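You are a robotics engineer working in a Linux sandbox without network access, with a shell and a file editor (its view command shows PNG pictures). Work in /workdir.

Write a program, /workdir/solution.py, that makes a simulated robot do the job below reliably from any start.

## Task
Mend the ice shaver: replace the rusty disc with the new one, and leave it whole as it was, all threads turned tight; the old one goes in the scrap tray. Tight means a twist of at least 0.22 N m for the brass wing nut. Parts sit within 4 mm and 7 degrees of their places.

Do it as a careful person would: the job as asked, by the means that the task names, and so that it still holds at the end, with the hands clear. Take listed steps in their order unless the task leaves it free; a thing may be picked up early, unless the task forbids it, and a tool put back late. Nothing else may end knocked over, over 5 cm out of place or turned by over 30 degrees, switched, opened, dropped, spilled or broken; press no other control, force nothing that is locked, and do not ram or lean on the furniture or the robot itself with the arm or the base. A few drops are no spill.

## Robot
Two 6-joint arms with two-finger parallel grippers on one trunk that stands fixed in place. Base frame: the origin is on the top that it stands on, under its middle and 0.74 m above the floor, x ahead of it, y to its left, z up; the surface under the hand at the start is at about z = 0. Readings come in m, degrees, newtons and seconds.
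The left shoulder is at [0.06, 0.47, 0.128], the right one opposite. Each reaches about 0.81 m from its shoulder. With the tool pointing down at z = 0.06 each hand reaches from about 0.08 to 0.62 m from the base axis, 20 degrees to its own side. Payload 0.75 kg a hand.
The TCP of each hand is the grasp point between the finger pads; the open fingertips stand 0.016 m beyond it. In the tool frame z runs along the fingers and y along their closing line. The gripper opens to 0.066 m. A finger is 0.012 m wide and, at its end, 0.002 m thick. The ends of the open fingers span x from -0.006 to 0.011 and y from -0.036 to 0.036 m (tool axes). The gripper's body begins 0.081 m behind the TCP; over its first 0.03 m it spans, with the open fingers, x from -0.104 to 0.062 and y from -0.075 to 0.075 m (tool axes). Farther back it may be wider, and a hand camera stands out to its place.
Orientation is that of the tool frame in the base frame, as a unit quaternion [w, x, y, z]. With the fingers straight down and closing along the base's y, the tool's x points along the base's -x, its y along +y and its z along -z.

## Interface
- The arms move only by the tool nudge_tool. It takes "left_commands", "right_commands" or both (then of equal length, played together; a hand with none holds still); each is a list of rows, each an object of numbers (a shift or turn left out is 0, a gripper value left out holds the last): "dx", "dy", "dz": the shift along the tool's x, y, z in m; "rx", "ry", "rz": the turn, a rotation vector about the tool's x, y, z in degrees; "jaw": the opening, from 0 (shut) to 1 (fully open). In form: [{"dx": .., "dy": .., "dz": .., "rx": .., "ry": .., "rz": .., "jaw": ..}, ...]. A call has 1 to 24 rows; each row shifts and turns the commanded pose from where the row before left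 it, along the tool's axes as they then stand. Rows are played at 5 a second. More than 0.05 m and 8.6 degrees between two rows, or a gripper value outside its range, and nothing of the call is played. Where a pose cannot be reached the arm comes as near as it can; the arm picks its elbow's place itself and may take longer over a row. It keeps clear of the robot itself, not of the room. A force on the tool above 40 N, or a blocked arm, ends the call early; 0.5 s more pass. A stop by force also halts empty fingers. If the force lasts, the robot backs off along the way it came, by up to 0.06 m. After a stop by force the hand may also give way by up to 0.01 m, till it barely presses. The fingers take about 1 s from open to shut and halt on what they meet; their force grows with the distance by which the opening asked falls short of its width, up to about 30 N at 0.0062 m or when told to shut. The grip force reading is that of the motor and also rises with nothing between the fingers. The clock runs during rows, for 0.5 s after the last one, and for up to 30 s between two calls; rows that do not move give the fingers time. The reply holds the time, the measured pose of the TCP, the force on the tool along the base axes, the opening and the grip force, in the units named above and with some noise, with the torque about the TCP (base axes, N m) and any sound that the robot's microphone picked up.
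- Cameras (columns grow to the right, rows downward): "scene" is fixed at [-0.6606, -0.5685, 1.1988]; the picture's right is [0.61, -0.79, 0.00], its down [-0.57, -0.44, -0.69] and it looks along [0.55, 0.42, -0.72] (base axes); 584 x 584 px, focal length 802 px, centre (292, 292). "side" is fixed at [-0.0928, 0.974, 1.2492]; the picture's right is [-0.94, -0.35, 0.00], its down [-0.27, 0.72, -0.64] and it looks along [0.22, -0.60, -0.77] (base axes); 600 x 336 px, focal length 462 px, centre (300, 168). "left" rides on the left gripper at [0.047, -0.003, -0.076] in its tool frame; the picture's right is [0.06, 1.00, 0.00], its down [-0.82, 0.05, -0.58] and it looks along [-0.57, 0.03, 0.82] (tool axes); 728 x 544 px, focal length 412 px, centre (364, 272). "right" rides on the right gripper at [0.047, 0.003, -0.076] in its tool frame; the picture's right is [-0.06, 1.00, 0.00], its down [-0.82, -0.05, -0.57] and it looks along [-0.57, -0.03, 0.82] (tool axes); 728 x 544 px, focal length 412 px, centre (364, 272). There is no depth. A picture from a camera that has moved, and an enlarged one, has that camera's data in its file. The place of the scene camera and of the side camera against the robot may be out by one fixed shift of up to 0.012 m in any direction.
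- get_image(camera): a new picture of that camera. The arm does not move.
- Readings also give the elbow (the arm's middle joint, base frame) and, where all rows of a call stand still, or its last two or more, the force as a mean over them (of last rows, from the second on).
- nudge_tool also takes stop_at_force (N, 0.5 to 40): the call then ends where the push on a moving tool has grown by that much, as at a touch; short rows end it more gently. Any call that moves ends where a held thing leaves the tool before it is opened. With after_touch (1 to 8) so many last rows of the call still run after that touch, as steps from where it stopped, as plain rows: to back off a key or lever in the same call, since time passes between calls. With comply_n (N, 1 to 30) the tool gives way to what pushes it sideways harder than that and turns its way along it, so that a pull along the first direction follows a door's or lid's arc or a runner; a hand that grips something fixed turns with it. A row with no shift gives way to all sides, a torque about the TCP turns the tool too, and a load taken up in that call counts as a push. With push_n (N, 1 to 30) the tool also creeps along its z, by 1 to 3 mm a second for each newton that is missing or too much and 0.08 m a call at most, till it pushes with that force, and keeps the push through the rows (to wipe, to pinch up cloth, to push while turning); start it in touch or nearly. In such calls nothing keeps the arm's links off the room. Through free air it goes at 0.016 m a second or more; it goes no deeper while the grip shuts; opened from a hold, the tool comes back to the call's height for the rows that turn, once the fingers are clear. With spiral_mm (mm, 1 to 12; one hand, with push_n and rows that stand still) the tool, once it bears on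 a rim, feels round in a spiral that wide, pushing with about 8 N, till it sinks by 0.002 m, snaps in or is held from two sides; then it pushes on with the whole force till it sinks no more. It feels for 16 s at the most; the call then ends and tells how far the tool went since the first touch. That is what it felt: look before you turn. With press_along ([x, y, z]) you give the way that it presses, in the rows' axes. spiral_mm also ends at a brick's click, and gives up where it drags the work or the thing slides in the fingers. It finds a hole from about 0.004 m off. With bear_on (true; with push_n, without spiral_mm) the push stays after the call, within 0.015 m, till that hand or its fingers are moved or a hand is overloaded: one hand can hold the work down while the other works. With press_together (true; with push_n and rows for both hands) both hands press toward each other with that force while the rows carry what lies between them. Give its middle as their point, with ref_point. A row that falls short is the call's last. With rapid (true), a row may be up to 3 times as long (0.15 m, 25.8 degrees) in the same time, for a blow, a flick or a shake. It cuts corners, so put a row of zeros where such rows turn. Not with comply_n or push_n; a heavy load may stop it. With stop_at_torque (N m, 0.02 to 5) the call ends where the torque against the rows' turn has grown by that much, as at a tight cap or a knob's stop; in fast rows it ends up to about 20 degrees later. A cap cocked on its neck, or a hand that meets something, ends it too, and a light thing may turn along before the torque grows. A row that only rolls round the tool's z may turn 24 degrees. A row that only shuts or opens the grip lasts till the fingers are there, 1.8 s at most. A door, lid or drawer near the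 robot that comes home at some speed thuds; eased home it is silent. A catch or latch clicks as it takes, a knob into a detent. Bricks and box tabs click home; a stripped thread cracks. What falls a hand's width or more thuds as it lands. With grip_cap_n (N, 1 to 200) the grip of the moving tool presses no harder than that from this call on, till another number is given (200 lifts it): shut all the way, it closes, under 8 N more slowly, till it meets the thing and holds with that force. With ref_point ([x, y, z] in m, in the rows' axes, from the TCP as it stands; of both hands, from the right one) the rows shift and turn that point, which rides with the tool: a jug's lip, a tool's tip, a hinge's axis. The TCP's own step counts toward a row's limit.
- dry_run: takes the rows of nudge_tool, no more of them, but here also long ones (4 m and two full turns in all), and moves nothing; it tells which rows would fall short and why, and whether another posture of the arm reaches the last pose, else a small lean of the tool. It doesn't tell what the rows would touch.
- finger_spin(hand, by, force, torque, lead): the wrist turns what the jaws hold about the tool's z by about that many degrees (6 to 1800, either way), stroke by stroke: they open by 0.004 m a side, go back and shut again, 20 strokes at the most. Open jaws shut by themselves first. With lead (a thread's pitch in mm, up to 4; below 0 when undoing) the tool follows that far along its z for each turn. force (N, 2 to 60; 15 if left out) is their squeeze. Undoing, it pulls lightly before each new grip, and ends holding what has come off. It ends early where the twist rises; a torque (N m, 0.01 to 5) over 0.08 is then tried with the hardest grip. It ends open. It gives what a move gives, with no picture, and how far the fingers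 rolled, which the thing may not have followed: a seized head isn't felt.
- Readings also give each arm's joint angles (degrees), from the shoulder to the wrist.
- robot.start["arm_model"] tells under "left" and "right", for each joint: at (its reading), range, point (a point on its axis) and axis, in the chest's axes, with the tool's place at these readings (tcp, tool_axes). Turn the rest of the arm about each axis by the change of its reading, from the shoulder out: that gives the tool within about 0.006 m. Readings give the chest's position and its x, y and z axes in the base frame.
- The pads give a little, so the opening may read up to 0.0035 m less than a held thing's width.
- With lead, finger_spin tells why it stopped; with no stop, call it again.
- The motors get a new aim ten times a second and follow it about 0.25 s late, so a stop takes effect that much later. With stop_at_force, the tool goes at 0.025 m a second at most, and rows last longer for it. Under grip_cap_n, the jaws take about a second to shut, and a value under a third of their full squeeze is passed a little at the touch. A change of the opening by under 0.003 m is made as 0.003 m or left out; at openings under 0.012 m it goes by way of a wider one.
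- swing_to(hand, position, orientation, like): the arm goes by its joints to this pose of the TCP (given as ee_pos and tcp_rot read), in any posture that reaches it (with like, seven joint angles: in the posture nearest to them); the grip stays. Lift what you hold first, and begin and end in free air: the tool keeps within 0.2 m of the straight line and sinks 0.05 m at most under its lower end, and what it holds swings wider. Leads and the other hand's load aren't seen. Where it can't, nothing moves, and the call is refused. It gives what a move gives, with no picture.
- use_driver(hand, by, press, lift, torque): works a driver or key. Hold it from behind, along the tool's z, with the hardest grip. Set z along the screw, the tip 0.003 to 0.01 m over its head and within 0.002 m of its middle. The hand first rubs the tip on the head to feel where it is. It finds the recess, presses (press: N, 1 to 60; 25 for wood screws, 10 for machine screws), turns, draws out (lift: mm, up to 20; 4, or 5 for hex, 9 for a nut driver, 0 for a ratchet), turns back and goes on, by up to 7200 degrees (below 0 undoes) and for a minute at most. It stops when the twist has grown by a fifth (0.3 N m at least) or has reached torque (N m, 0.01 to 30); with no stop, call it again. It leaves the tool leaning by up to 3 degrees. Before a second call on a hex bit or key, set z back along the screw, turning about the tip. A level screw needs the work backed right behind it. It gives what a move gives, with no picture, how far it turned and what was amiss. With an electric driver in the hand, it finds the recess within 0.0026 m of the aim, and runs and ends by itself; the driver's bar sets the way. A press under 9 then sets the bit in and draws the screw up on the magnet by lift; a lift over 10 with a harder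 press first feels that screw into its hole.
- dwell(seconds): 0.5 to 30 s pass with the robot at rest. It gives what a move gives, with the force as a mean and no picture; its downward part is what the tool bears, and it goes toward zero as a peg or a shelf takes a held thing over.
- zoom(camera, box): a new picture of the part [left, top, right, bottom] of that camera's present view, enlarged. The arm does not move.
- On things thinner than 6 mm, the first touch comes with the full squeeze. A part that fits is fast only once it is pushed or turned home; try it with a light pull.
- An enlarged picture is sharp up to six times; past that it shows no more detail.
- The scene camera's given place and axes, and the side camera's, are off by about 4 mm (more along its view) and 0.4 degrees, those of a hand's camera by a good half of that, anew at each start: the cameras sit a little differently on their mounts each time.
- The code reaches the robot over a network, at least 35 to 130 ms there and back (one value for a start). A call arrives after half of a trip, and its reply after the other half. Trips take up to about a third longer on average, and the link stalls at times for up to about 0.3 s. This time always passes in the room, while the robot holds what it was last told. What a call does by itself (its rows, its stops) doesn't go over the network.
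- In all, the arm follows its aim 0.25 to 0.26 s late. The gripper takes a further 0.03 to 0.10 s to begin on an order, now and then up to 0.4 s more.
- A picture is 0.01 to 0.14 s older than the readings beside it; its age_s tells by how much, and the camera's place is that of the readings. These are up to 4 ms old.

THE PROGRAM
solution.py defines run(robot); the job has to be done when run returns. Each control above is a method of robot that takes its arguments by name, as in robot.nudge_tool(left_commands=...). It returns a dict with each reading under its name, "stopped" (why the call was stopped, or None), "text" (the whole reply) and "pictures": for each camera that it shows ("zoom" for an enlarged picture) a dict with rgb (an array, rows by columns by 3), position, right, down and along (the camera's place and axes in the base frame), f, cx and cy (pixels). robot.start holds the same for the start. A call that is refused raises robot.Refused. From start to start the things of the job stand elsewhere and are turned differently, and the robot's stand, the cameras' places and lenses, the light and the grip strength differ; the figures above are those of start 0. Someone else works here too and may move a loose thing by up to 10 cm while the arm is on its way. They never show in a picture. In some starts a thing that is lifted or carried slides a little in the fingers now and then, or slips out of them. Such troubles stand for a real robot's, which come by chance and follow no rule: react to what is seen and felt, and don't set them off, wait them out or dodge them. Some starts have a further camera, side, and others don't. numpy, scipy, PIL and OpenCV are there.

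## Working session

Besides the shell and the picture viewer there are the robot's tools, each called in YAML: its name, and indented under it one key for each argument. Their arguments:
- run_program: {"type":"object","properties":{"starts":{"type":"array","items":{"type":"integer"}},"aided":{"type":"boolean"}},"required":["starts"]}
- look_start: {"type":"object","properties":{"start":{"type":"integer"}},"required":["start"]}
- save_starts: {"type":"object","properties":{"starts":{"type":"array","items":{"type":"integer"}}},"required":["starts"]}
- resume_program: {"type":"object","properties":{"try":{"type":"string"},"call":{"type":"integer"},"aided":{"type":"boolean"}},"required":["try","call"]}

Start 0 reads:
time_s: 0.0
left_ee_pos: [0.2762, 0.2213, 0.3357]
left_tcp_rot: [-0.004, 0.001, 1.0, 0.004]
left_force: [-0.6, 0.3, -0.1]
left_wrist_torque: [-0.03, -0.01, 0.05]
left_grip_width: 0.066
left_gripper_force: 0.0
left_joint angles: [49.0, -1.6, 0.0, 70.9, 0.0, 111.4, 48.8]
left_elbow: [0.0939, 0.431, 0.4301]
right_ee_pos: [0.3006, -0.4704, 0.3247]
right_tcp_rot: [-0.006, -0.001, 1.0, -0.001]
right_force: [-0.4, 0.4, 1.0]
right_wrist_torque: [-0.02, -0.03, 0.02]
right_grip_width: 0.066
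right_gripper_force: 0.1
right_joint angles: [0.0, -19.1, 0.0, 90.9, -0.1, 109.0, -0.2]
right_elbow: [0.0179, -0.47, 0.431]
chest position: [0.0002, -0.0001, 0.1279]
chest axes: [[1.0, 0.0, 0.0], [0.0, 1.0, 0.0], [0.0, 0.0, 1.0]]
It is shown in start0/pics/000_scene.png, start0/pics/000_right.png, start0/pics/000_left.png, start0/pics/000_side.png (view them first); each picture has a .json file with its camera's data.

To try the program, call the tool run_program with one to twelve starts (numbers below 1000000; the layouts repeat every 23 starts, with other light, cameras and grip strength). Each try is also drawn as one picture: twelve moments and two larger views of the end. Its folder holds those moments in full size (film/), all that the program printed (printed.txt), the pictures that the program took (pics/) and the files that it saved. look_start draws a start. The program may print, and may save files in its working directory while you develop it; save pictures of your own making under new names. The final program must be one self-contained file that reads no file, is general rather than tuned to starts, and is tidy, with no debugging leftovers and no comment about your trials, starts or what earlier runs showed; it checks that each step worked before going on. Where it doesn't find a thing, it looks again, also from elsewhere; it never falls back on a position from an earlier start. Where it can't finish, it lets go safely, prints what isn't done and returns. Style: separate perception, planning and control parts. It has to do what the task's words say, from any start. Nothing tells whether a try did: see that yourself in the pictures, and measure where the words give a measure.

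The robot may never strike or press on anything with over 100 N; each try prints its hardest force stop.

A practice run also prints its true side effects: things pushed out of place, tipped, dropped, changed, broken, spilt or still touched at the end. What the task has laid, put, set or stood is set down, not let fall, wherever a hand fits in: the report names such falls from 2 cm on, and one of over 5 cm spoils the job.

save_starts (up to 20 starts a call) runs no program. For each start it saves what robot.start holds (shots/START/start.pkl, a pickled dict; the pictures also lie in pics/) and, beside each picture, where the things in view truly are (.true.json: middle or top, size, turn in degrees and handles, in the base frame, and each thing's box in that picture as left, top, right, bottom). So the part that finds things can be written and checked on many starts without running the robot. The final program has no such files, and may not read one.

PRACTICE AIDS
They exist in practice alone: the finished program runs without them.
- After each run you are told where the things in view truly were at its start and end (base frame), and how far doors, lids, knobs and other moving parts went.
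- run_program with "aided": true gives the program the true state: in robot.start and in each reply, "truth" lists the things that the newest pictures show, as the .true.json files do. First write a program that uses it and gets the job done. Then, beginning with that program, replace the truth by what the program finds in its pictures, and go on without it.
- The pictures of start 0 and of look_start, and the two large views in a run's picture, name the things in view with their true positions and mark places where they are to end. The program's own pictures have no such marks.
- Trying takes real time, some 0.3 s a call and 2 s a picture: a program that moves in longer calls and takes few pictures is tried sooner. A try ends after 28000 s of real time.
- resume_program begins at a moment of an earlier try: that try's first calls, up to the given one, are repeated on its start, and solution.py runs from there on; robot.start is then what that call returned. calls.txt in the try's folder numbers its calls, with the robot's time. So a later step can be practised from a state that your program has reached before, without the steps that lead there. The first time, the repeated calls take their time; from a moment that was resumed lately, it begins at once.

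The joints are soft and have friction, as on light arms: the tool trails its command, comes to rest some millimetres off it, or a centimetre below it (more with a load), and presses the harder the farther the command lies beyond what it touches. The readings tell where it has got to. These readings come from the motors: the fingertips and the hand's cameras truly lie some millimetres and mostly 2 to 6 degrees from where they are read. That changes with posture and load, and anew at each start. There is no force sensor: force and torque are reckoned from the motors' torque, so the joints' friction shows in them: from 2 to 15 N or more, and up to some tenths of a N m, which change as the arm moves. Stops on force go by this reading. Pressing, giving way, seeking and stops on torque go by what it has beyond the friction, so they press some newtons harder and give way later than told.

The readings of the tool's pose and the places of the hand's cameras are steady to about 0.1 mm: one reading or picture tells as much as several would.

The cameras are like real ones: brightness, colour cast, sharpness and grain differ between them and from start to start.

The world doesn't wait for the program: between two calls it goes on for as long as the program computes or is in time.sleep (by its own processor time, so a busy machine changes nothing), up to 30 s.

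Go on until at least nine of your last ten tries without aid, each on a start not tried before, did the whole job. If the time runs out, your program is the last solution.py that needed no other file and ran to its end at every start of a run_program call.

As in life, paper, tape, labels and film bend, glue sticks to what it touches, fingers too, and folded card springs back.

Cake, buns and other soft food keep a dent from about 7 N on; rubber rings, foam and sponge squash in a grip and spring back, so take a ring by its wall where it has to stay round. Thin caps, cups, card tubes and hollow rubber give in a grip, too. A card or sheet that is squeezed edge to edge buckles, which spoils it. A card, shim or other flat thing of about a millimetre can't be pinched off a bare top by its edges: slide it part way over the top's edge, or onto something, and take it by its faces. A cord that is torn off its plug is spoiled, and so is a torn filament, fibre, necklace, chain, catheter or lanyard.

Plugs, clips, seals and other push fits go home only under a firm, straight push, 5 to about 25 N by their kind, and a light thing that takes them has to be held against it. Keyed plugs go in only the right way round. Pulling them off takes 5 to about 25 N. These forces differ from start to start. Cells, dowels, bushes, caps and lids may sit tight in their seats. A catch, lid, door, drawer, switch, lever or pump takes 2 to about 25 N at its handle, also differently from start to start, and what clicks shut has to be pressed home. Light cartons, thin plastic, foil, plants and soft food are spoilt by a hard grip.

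```bash
cd /workdir; ls -laR . | head -50; cat start0/pics/*.json; nproc; free -g; python3 --version
```

```text
.:
total 16
drwxr-xr-x  4 agent agent 4096 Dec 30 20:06 .
drwxr-xr-x 22 root  root  4096 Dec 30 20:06 ..
drwxr-xr-x  2 agent agent 4096 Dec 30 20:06 pics
drwxr-xr-x  3 agent agent 4096 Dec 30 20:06 start0

./pics:
total 8
drwxr-xr-x 2 agent agent 4096 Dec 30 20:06 .
drwxr-xr-x 4 agent agent 4096 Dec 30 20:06 ..

./start0:
total 12
drwxr-xr-x 3 agent agent 4096 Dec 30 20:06 .
drwxr-xr-x 4 agent agent 4096 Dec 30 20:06 ..
drwxr-xr-x 2 agent agent 4096 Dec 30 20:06 pics

./start0/pics:
total 1776
drwxr-xr-x 2 agent agent   4096 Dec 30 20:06 .
drwxr-xr-x 3 agent agent   4096 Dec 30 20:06 ..
-rw-r--r-- 1 agent agent    197 Jan  1  1970 000_left.json
-rw-r--r-- 1 agent agent 458795 Jan  1  1970 000_left.png
-rw-r--r-- 1 agent agent    201 Jan  1  1970 000_right.json
-rw-r--r-- 1 agent agent 502110 Jan  1  1970 000_right.png
-rw-r--r-- 1 agent agent    198 Jan  1  1970 000_scene.json
-rw-r--r-- 1 agent agent 501446 Jan  1  1970 000_scene.png
-rw-r--r-- 1 agent agent    199 Jan  1  1970 000_side.json
-rw-r--r-- 1 agent agent 321009 Jan  1  1970 000_side.png
{"position": [0.2304, 0.2169, 0.412], "right": [-0.0562, 0.9984, 0.0101], "down": [0.8216, 0.0405, 0.5687], "along": [0.5673, 0.0403, -0.8225], "f": 412.1, "cx": 364.0, "cy": 272.0, "age_s": 0.045}{"position": [0.2557, -0.4669, 0.4003], "right": [0.0587, 0.9982, -0.0024], "down": [0.8243, -0.0471, 0.5642], "along": [0.5631, -0.0351, -0.8256], "f": 412.1, "cx": 364.0, "cy": 272.0, "age_s": 0.044}{"position": [-0.6606, -0.5685, 1.1988], "right": [0.6108, -0.7918, 0.0], "down": [-0.5716, -0.441, -0.6919], "along": [0.5478, 0.4226, -0.722], "f": 802.3, "cx": 292.0, "cy": 292.0, "age_s": 0.074}{"position": [-0.0928, 0.974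, 1.2492], "right": [-0.9378, -0.3471, 0.0], "down": [-0.2679, 0.7238, -0.6359], "along": [0.2207, -0.5963, -0.7718], "f": 461.6, "cx": 300.0, "cy": 168.0, "age_s": 0.065}2
               total        used        free      shared  buff/cache   available
Mem:               3           0           3           0           0           3
Swap:              0           0           0
Python 3.13.15
```

View /workdir/start0/pics/000_scene.png

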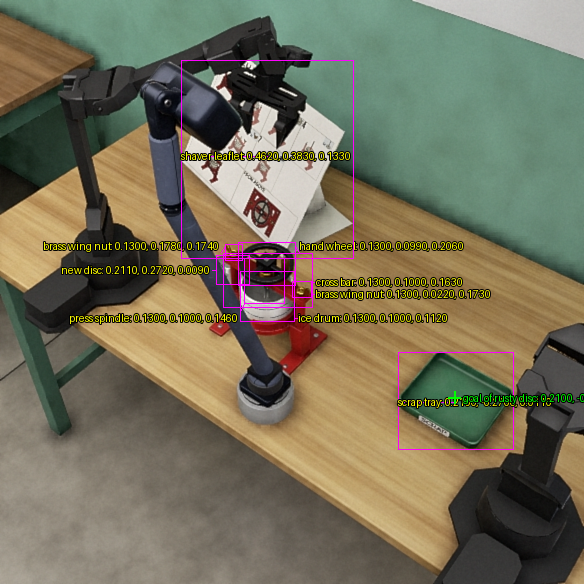

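View /workdir/start0/pics/000_right.png

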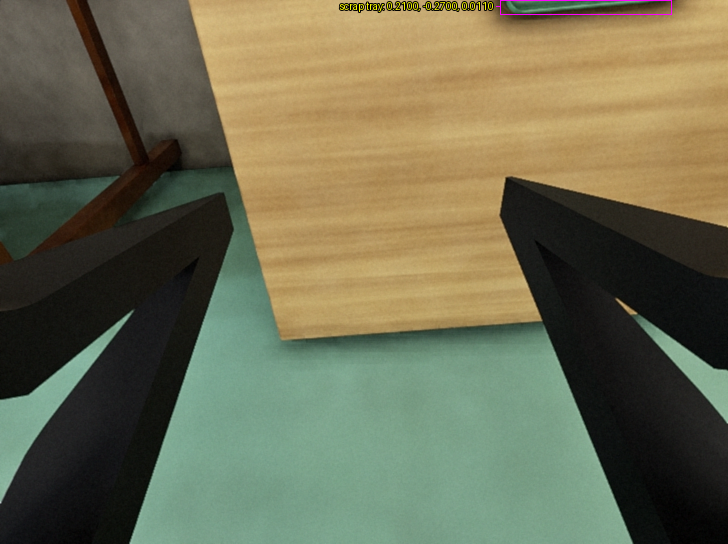

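View /workdir/start0/pics/000_left.png

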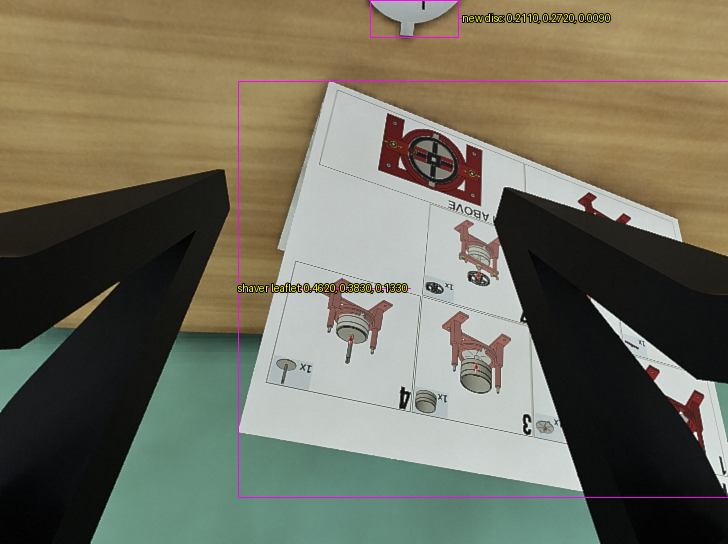

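View /workdir/start0/pics/000_side.png

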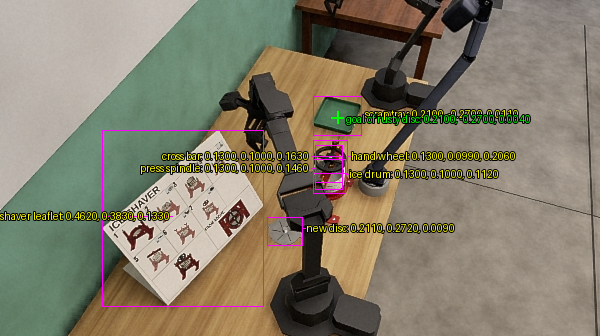

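save_starts:
  starts: [0,1,2,3,4,5,6,7,8,9,10,11]

```text
shots/0: start.pkl, pics/000_scene.true.json, pics/000_right.true.json, pics/000_left.true.json, pics/000_side.true.json
shots/1: start.pkl, pics/000_scene.true.json, pics/000_right.true.json, pics/000_left.true.json, pics/000_side.true.json
shots/2: start.pkl, pics/000_scene.true.json, pics/000_right.true.json, pics/000_left.true.json, pics/000_side.true.json
shots/3: start.pkl, pics/000_scene.true.json, pics/000_right.true.json, pics/000_left.true.json, pics/000_side.true.json
shots/4: start.pkl, pics/000_scene.true.json, pics/000_right.true.json, pics/000_left.true.json, pics/000_side.true.json
shots/5: start.pkl, pics/000_scene.true.json, pics/000_right.true.json, pics/000_left.true.json, pics/000_side.true.json
shots/6: start.pkl, pics/000_scene.true.json, pics/000_right.true.json, pics/000_left.true.json, pics/000_side.true.json
shots/7: start.pkl, pics/000_scene.true.json, pics/000_right.true.json, pics/000_left.true.json, pics/000_side.true.json
shots/8: start.pkl, pics/000_scene.true.json, pics/000_right.true.json, pics/000_left.true.json, pics/000_side.true.json
shots/9: start.pkl, pics/000_scene.true.json, pics/000_right.true.json, pics/000_left.true.json, pics/000_side.true.json
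shots/10: start.pkl, pics/000_scene.true.json, pics/000_right.true.json, pics/000_left.true.json, pics/000_side.true.json
shots/11: start.pkl, pics/000_scene.true.json, pics/000_right.true.json, pics/000_left.true.json, pics/000_side.true.json
```

```bash
cd /workdir; ls shots/0 shots/0/pics; cat shots/0/pics/000_scene.true.json; echo; cat shots/0/pics/000_side.true.json; echo; python3 -c "
import pickle
s=pickle.load(open('shots/0/start.pkl','rb'))
for k,v in s.items():
    if k=='pictures':
        for c,p in v.items(): print(c,{a:(b.shape if a=='rgb' else b) for a,b in p.items()})
    else: print(k,repr(v))
"
```

```text
shots/0:
pics
start.pkl

shots/0/pics:
000_left.json
000_left.png
000_left.true.json
000_right.json
000_right.png
000_right.true.json
000_scene.json
000_scene.png
000_scene.true.json
000_side.json
000_side.png
000_side.true.json
{"time_s": 0.0, "things": [{"name": "new disc", "centre": [0.211, 0.272, 0.009], "size": [0.1, 0.12, 0.018], "yaw": 90.0, "tilt": 0, "foot_top_z": [0.0, 0.018], "box": [216, 255, 249, 284]}, {"name": "ice drum", "centre": [0.13, 0.1, 0.112], "size": [0.1, 0.098, 0.052], "yaw": -90.0, "tilt": 0, "foot_top_z": [0.086, 0.138], "box": [240, 271, 294, 321]}, {"name": "press spindle", "centre": [0.13, 0.1, 0.146], "size": [0.089, 0.089, 0.109], "yaw": -90.0, "tilt": 0, "foot_top_z": [0.092, 0.201], "box": [244, 258, 284, 303]}, {"name": "cross bar", "centre": [0.13, 0.1, 0.163], "size": [0.184, 0.028, 0.026], "yaw": -90.0, "tilt": 0, "foot_top_z": [0.15, 0.176], "box": [223, 253, 312, 307]}, {"name": "hand wheel", "centre": [0.13, 0.099, 0.206], "size": [0.1, 0.1, 0.042], "yaw": -90.0, "tilt": 1, "foot_top_z": [0.183, 0.228], "box": [238, 242, 295, 285]}, {"name": "brass wing nut", "centre": [0.13, 0.178, 0.174], "size": [0.04, 0.017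, 0.023], "yaw": -90.0, "tilt": 0, "foot_top_z": [0.162, 0.185], "box": [225, 244, 242, 260]}, {"name": "brass wing nut", "centre": [0.13, 0.022, 0.173], "size": [0.04, 0.017, 0.023], "yaw": -90.0, "tilt": 0, "foot_top_z": [0.162, 0.185], "box": [292, 281, 311, 297]}, {"name": "shave tray", "top": [0.21, -0.27, 0.004], "size": [0.154, 0.144], "yaw": -90.0}, {"name": "shaver leaflet", "centre": [0.462, 0.383, 0.133], "size": [0.42, 0.193, 0.265], "yaw": -106.0, "tilt": 0, "foot_top_z": [0.0, 0.265], "box": [181, 60, 353, 258]}, {"name": "scrap tray", "centre": [0.21, -0.27, 0.011], "size": [0.16, 0.15, 0.022], "yaw": -90.0, "tilt": 0, "foot_top_z": [0.0, 0.022], "box": [398, 352, 513, 449]}]}
{"time_s": 0.0, "things": [{"name": "new disc", "centre": [0.211, 0.272, 0.009], "size": [0.1, 0.12, 0.018], "yaw": 90.0, "tilt": 0, "foot_top_z": [0.0, 0.018], "box": [267, 217, 302, 245]}, {"name": "ice drum", "centre": [0.13, 0.1, 0.112], "size": [0.1, 0.098, 0.052], "yaw": -90.0, "tilt": 0, "foot_top_z": [0.086, 0.138], "box": [313, 159, 345, 193]}, {"name": "press spindle", "centre": [0.13, 0.1, 0.146], "size": [0.089, 0.089, 0.109], "yaw": -90.0, "tilt": 0, "foot_top_z": [0.092, 0.201], "box": [315, 156, 342, 182]}, {"name": "cross bar", "centre": [0.13, 0.1, 0.163], "size": [0.184, 0.028, 0.026], "yaw": -90.0, "tilt": 0, "foot_top_z": [0.15, 0.176], "box": [315, 145, 342, 189]}, {"name": "hand wheel", "centre": [0.13, 0.099, 0.206], "size": [0.1, 0.1, 0.042], "yaw": -90.0, "tilt": 1, "foot_top_z": [0.183, 0.228], "box": [313, 140, 347, 173]}, {"name": "brass wing nut", "centre": [0.13, 0.178, 0.174], "size": [0.04, 0.017, 0.023], "yaw": -90.0, "tilt": 0, "foot_top_z": [0.162, 0.185]}, {"name": "brass wing nut", "centre": [0.13, 0.022, 0.173], "size": [0.04, 0.017, 0.023], "yaw":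 -90.0, "tilt": 0, "foot_top_z": [0.162, 0.185]}, {"name": "shave tray", "top": [0.21, -0.27, 0.004], "size": [0.154, 0.144], "yaw": -90.0}, {"name": "shaver leaflet", "centre": [0.462, 0.383, 0.133], "size": [0.42, 0.193, 0.265], "yaw": -106.0, "tilt": 0, "foot_top_z": [0.0, 0.265], "box": [102, 130, 263, 306]}, {"name": "scrap tray", "centre": [0.21, -0.27, 0.011], "size": [0.16, 0.15, 0.022], "yaw": -90.0, "tilt": 0, "foot_top_z": [0.0, 0.022], "box": [313, 96, 361, 135]}]}
stopped None
text 'time_s: 0.0\nleft_ee_pos: [0.2762, 0.2213, 0.3357]\nleft_tcp_rot: [-0.004, 0.001, 1.0, 0.004]\nleft_force: [-0.6, 0.3, -0.1]\nleft_wrist_torque: [-0.03, -0.01, 0.05]\nleft_grip_width: 0.066\nleft_gripper_force: 0.0\nleft_joint angles: [49.0, -1.6, 0.0, 70.9, 0.0, 111.4, 48.8]\nleft_elbow: [0.0939, 0.431, 0.4301]\nright_ee_pos: [0.3006, -0.4704, 0.3247]\nright_tcp_rot: [-0.006, -0.001, 1.0, -0.001]\nright_force: [-0.4, 0.4, 1.0]\nright_wrist_torque: [-0.02, -0.03, 0.02]\nright_grip_width: 0.066\nright_gripper_force: 0.1\nright_joint angles: [0.0, -19.1, 0.0, 90.9, -0.1, 109.0, -0.2]\nright_elbow: [0.0179, -0.47, 0.431]\nchest position: [0.0002, -0.0001, 0.1279]\nchest axes: [[1.0, 0.0, 0.0], [0.0, 1.0, 0.0], [0.0, 0.0, 1.0]]'
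time_s 0.0
left_ee_pos [0.2762, 0.2213, 0.3357]
left_tcp_rot [-0.004, 0.001, 1.0, 0.004]
left_force [-0.6, 0.3, -0.1]
left_wrist_torque [-0.03, -0.01, 0.05]
left_grip_width 0.066
left_gripper_force 0.0
left_joint angles [49.0, -1.6, 0.0, 70.9, 0.0, 111.4, 48.8]
left_elbow [0.0939, 0.431, 0.4301]
right_ee_pos [0.3006, -0.4704, 0.3247]
right_tcp_rot [-0.006, -0.001, 1.0, -0.001]
right_force [-0.4, 0.4, 1.0]
right_wrist_torque [-0.02, -0.03, 0.02]
right_grip_width 0.066
right_gripper_force 0.1
right_joint angles [0.0, -19.1, 0.0, 90.9, -0.1, 109.0, -0.2]
right_elbow [0.0179, -0.47, 0.431]
chest position [0.0002, -0.0001, 0.1279]
chest axes [[1.0, 0.0, 0.0], [0.0, 1.0, 0.0], [0.0, 0.0, 1.0]]
scene {'position': array([-0.6606, -0.5685,  1.1988]), 'right': array([ 0.6108, -0.7918,  0.    ]), 'down': array([-0.5716, -0.441 , -0.6919]), 'along': array([ 0.5478,  0.4226, -0.722 ]), 'f': 802.3, 'cx': 292.0, 'cy': 292.0, 'age_s': 0.074, 'rgb': (584, 584, 3)}
right {'position': array([ 0.2557, -0.4669,  0.4003]), 'right': array([ 0.0587,  0.9982, -0.0024]), 'down': array([ 0.8243, -0.0471,  0.5642]), 'along': array([ 0.5631, -0.0351, -0.8256]), 'f': 412.1, 'cx': 364.0, 'cy': 272.0, 'age_s': 0.044, 'rgb': (544, 728, 3)}
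left {'position': array([0.2304, 0.2169, 0.412 ]), 'right': array([-0.0562,  0.9984,  0.0101]), 'down': array([0.8216, 0.0405, 0.5687]), 'along': array([ 0.5673,  0.0403, -0.8225]), 'f': 412.1, 'cx': 364.0, 'cy': 272.0, 'age_s': 0.045, 'rgb': (544, 728, 3)}
side {'position': array([-0.0928,  0.974 ,  1.2492]), 'right': array([-0.9378, -0.3471,  0.    ]), 'down': array([-0.2679,  0.7238, -0.6359]), 'along': array([ 0.2207, -0.5963, -0.7718]), 'f': 461.6, 'cx': 300.0, 'cy': 168.0, 'age_s': 0.065, 'rgb': (336, 600, 3)}
arm_model {'left': {'at': [48.96, -1.58, 0.01, 70.95, 0.03, 111.37, 48.79], 'range': [[-175.0, 175.0], [-104.0, 70.0], [0.0, 0.0], [2.0, 178.0], [-175.0, 175.0], [-105.0, 126.0], [-175.0, 175.0]], 'point': [[0.06, 0.47, -0.048], [0.06, 0.47, 0.0], [0.06, 0.47, 0.0], [0.0936, 0.4314, 0.3016], [0.2165, 0.2902, 0.3721], [0.278, 0.2196, 0.4073], [0.2771, 0.2206, 0.3026]], 'axis': [[0.0, 0.0, -1.0], [0.7543, 0.6566, 0.0], [0.0, 0.0, 0.0], [0.7543, 0.6566, 0.0], [-0.6144, 0.7059, -0.3524], [0.7544, 0.6564, -0.0005], [0.0087, -0.0093, 0.9999]], 'slides': [False, False, False, False, False, False, False], 'tcp': [0.2763, 0.2214, 0.2076], 'tool_axes': [[-1.0, 0.0024, 0.008], [0.0025, 1.0, 0.0093], [-0.0079, 0.0093, -0.9999]]}, 'right': {'at': [0.03, -19.08, 0.0, 90.91, -0.11, 108.96, -0.16], 'range': [[-175.0, 175.0], [-104.0, 70.0], [0.0, 0.0], [2.0, 178.0], [-175.0, 175.0], [-105.0, 126.0], [-175.0, 175.0]], 'point': [[0.06, -0.47, -0.048], [0.06, -0.47, 0.0], [0.06, -0.47, 0.0], [0.0182, -0.47, 0.303], [0.2083, -0.4699, 0.3654], [0.3033, -0.4699, 0.3966], [0.3018, -0.47, 0.2918]], 'axis': [[0.0, 0.0, 1.0], [-0.0006, 1.0, 0.0], [0.0, 0.0, 0.0], [-0.0006, 1.0, 0.0], [0.9502, 0.0005, 0.3118], [0.0, 1.0, -0.0018], [-0.0139, -0.0018, -0.9999]], 'slides': [False, False,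 False, False, False, False, False], 'tcp': [0.3006, -0.4702, 0.1968], 'tool_axes': [[-0.9999, -0.0019, 0.0131], [-0.002, 1.0, -0.0018], [-0.0131, -0.0018, -0.9999]]}}
```

save_starts:
  starts: [12,13,14,15,16,17,18,19,20,21,22]

```text
shots/12: start.pkl, pics/000_scene.true.json, pics/000_right.true.json, pics/000_left.true.json, pics/000_side.true.json
shots/13: start.pkl, pics/000_scene.true.json, pics/000_right.true.json, pics/000_left.true.json, pics/000_side.true.json
shots/14: start.pkl, pics/000_scene.true.json, pics/000_right.true.json, pics/000_left.true.json, pics/000_side.true.json
shots/15: start.pkl, pics/000_scene.true.json, pics/000_right.true.json, pics/000_left.true.json, pics/000_side.true.json
shots/16: start.pkl, pics/000_scene.true.json, pics/000_right.true.json, pics/000_left.true.json, pics/000_side.true.json
shots/17: start.pkl, pics/000_scene.true.json, pics/000_right.true.json, pics/000_left.true.json, pics/000_side.true.json
shots/18: start.pkl, pics/000_scene.true.json, pics/000_right.true.json, pics/000_left.true.json, pics/000_side.true.json
shots/19: start.pkl, pics/000_scene.true.json, pics/000_right.true.json, pics/000_left.true.json, pics/000_side.true.json
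shots/20: start.pkl, pics/000_scene.true.json, pics/000_right.true.json, pics/000_left.true.json, pics/000_side.true.json
shots/21: start.pkl, pics/000_scene.true.json, pics/000_right.true.json, pics/000_left.true.json, pics/000_side.true.json
shots/22: start.pkl, pics/000_scene.true.json, pics/000_right.true.json, pics/000_left.true.json, pics/000_side.true.json
```

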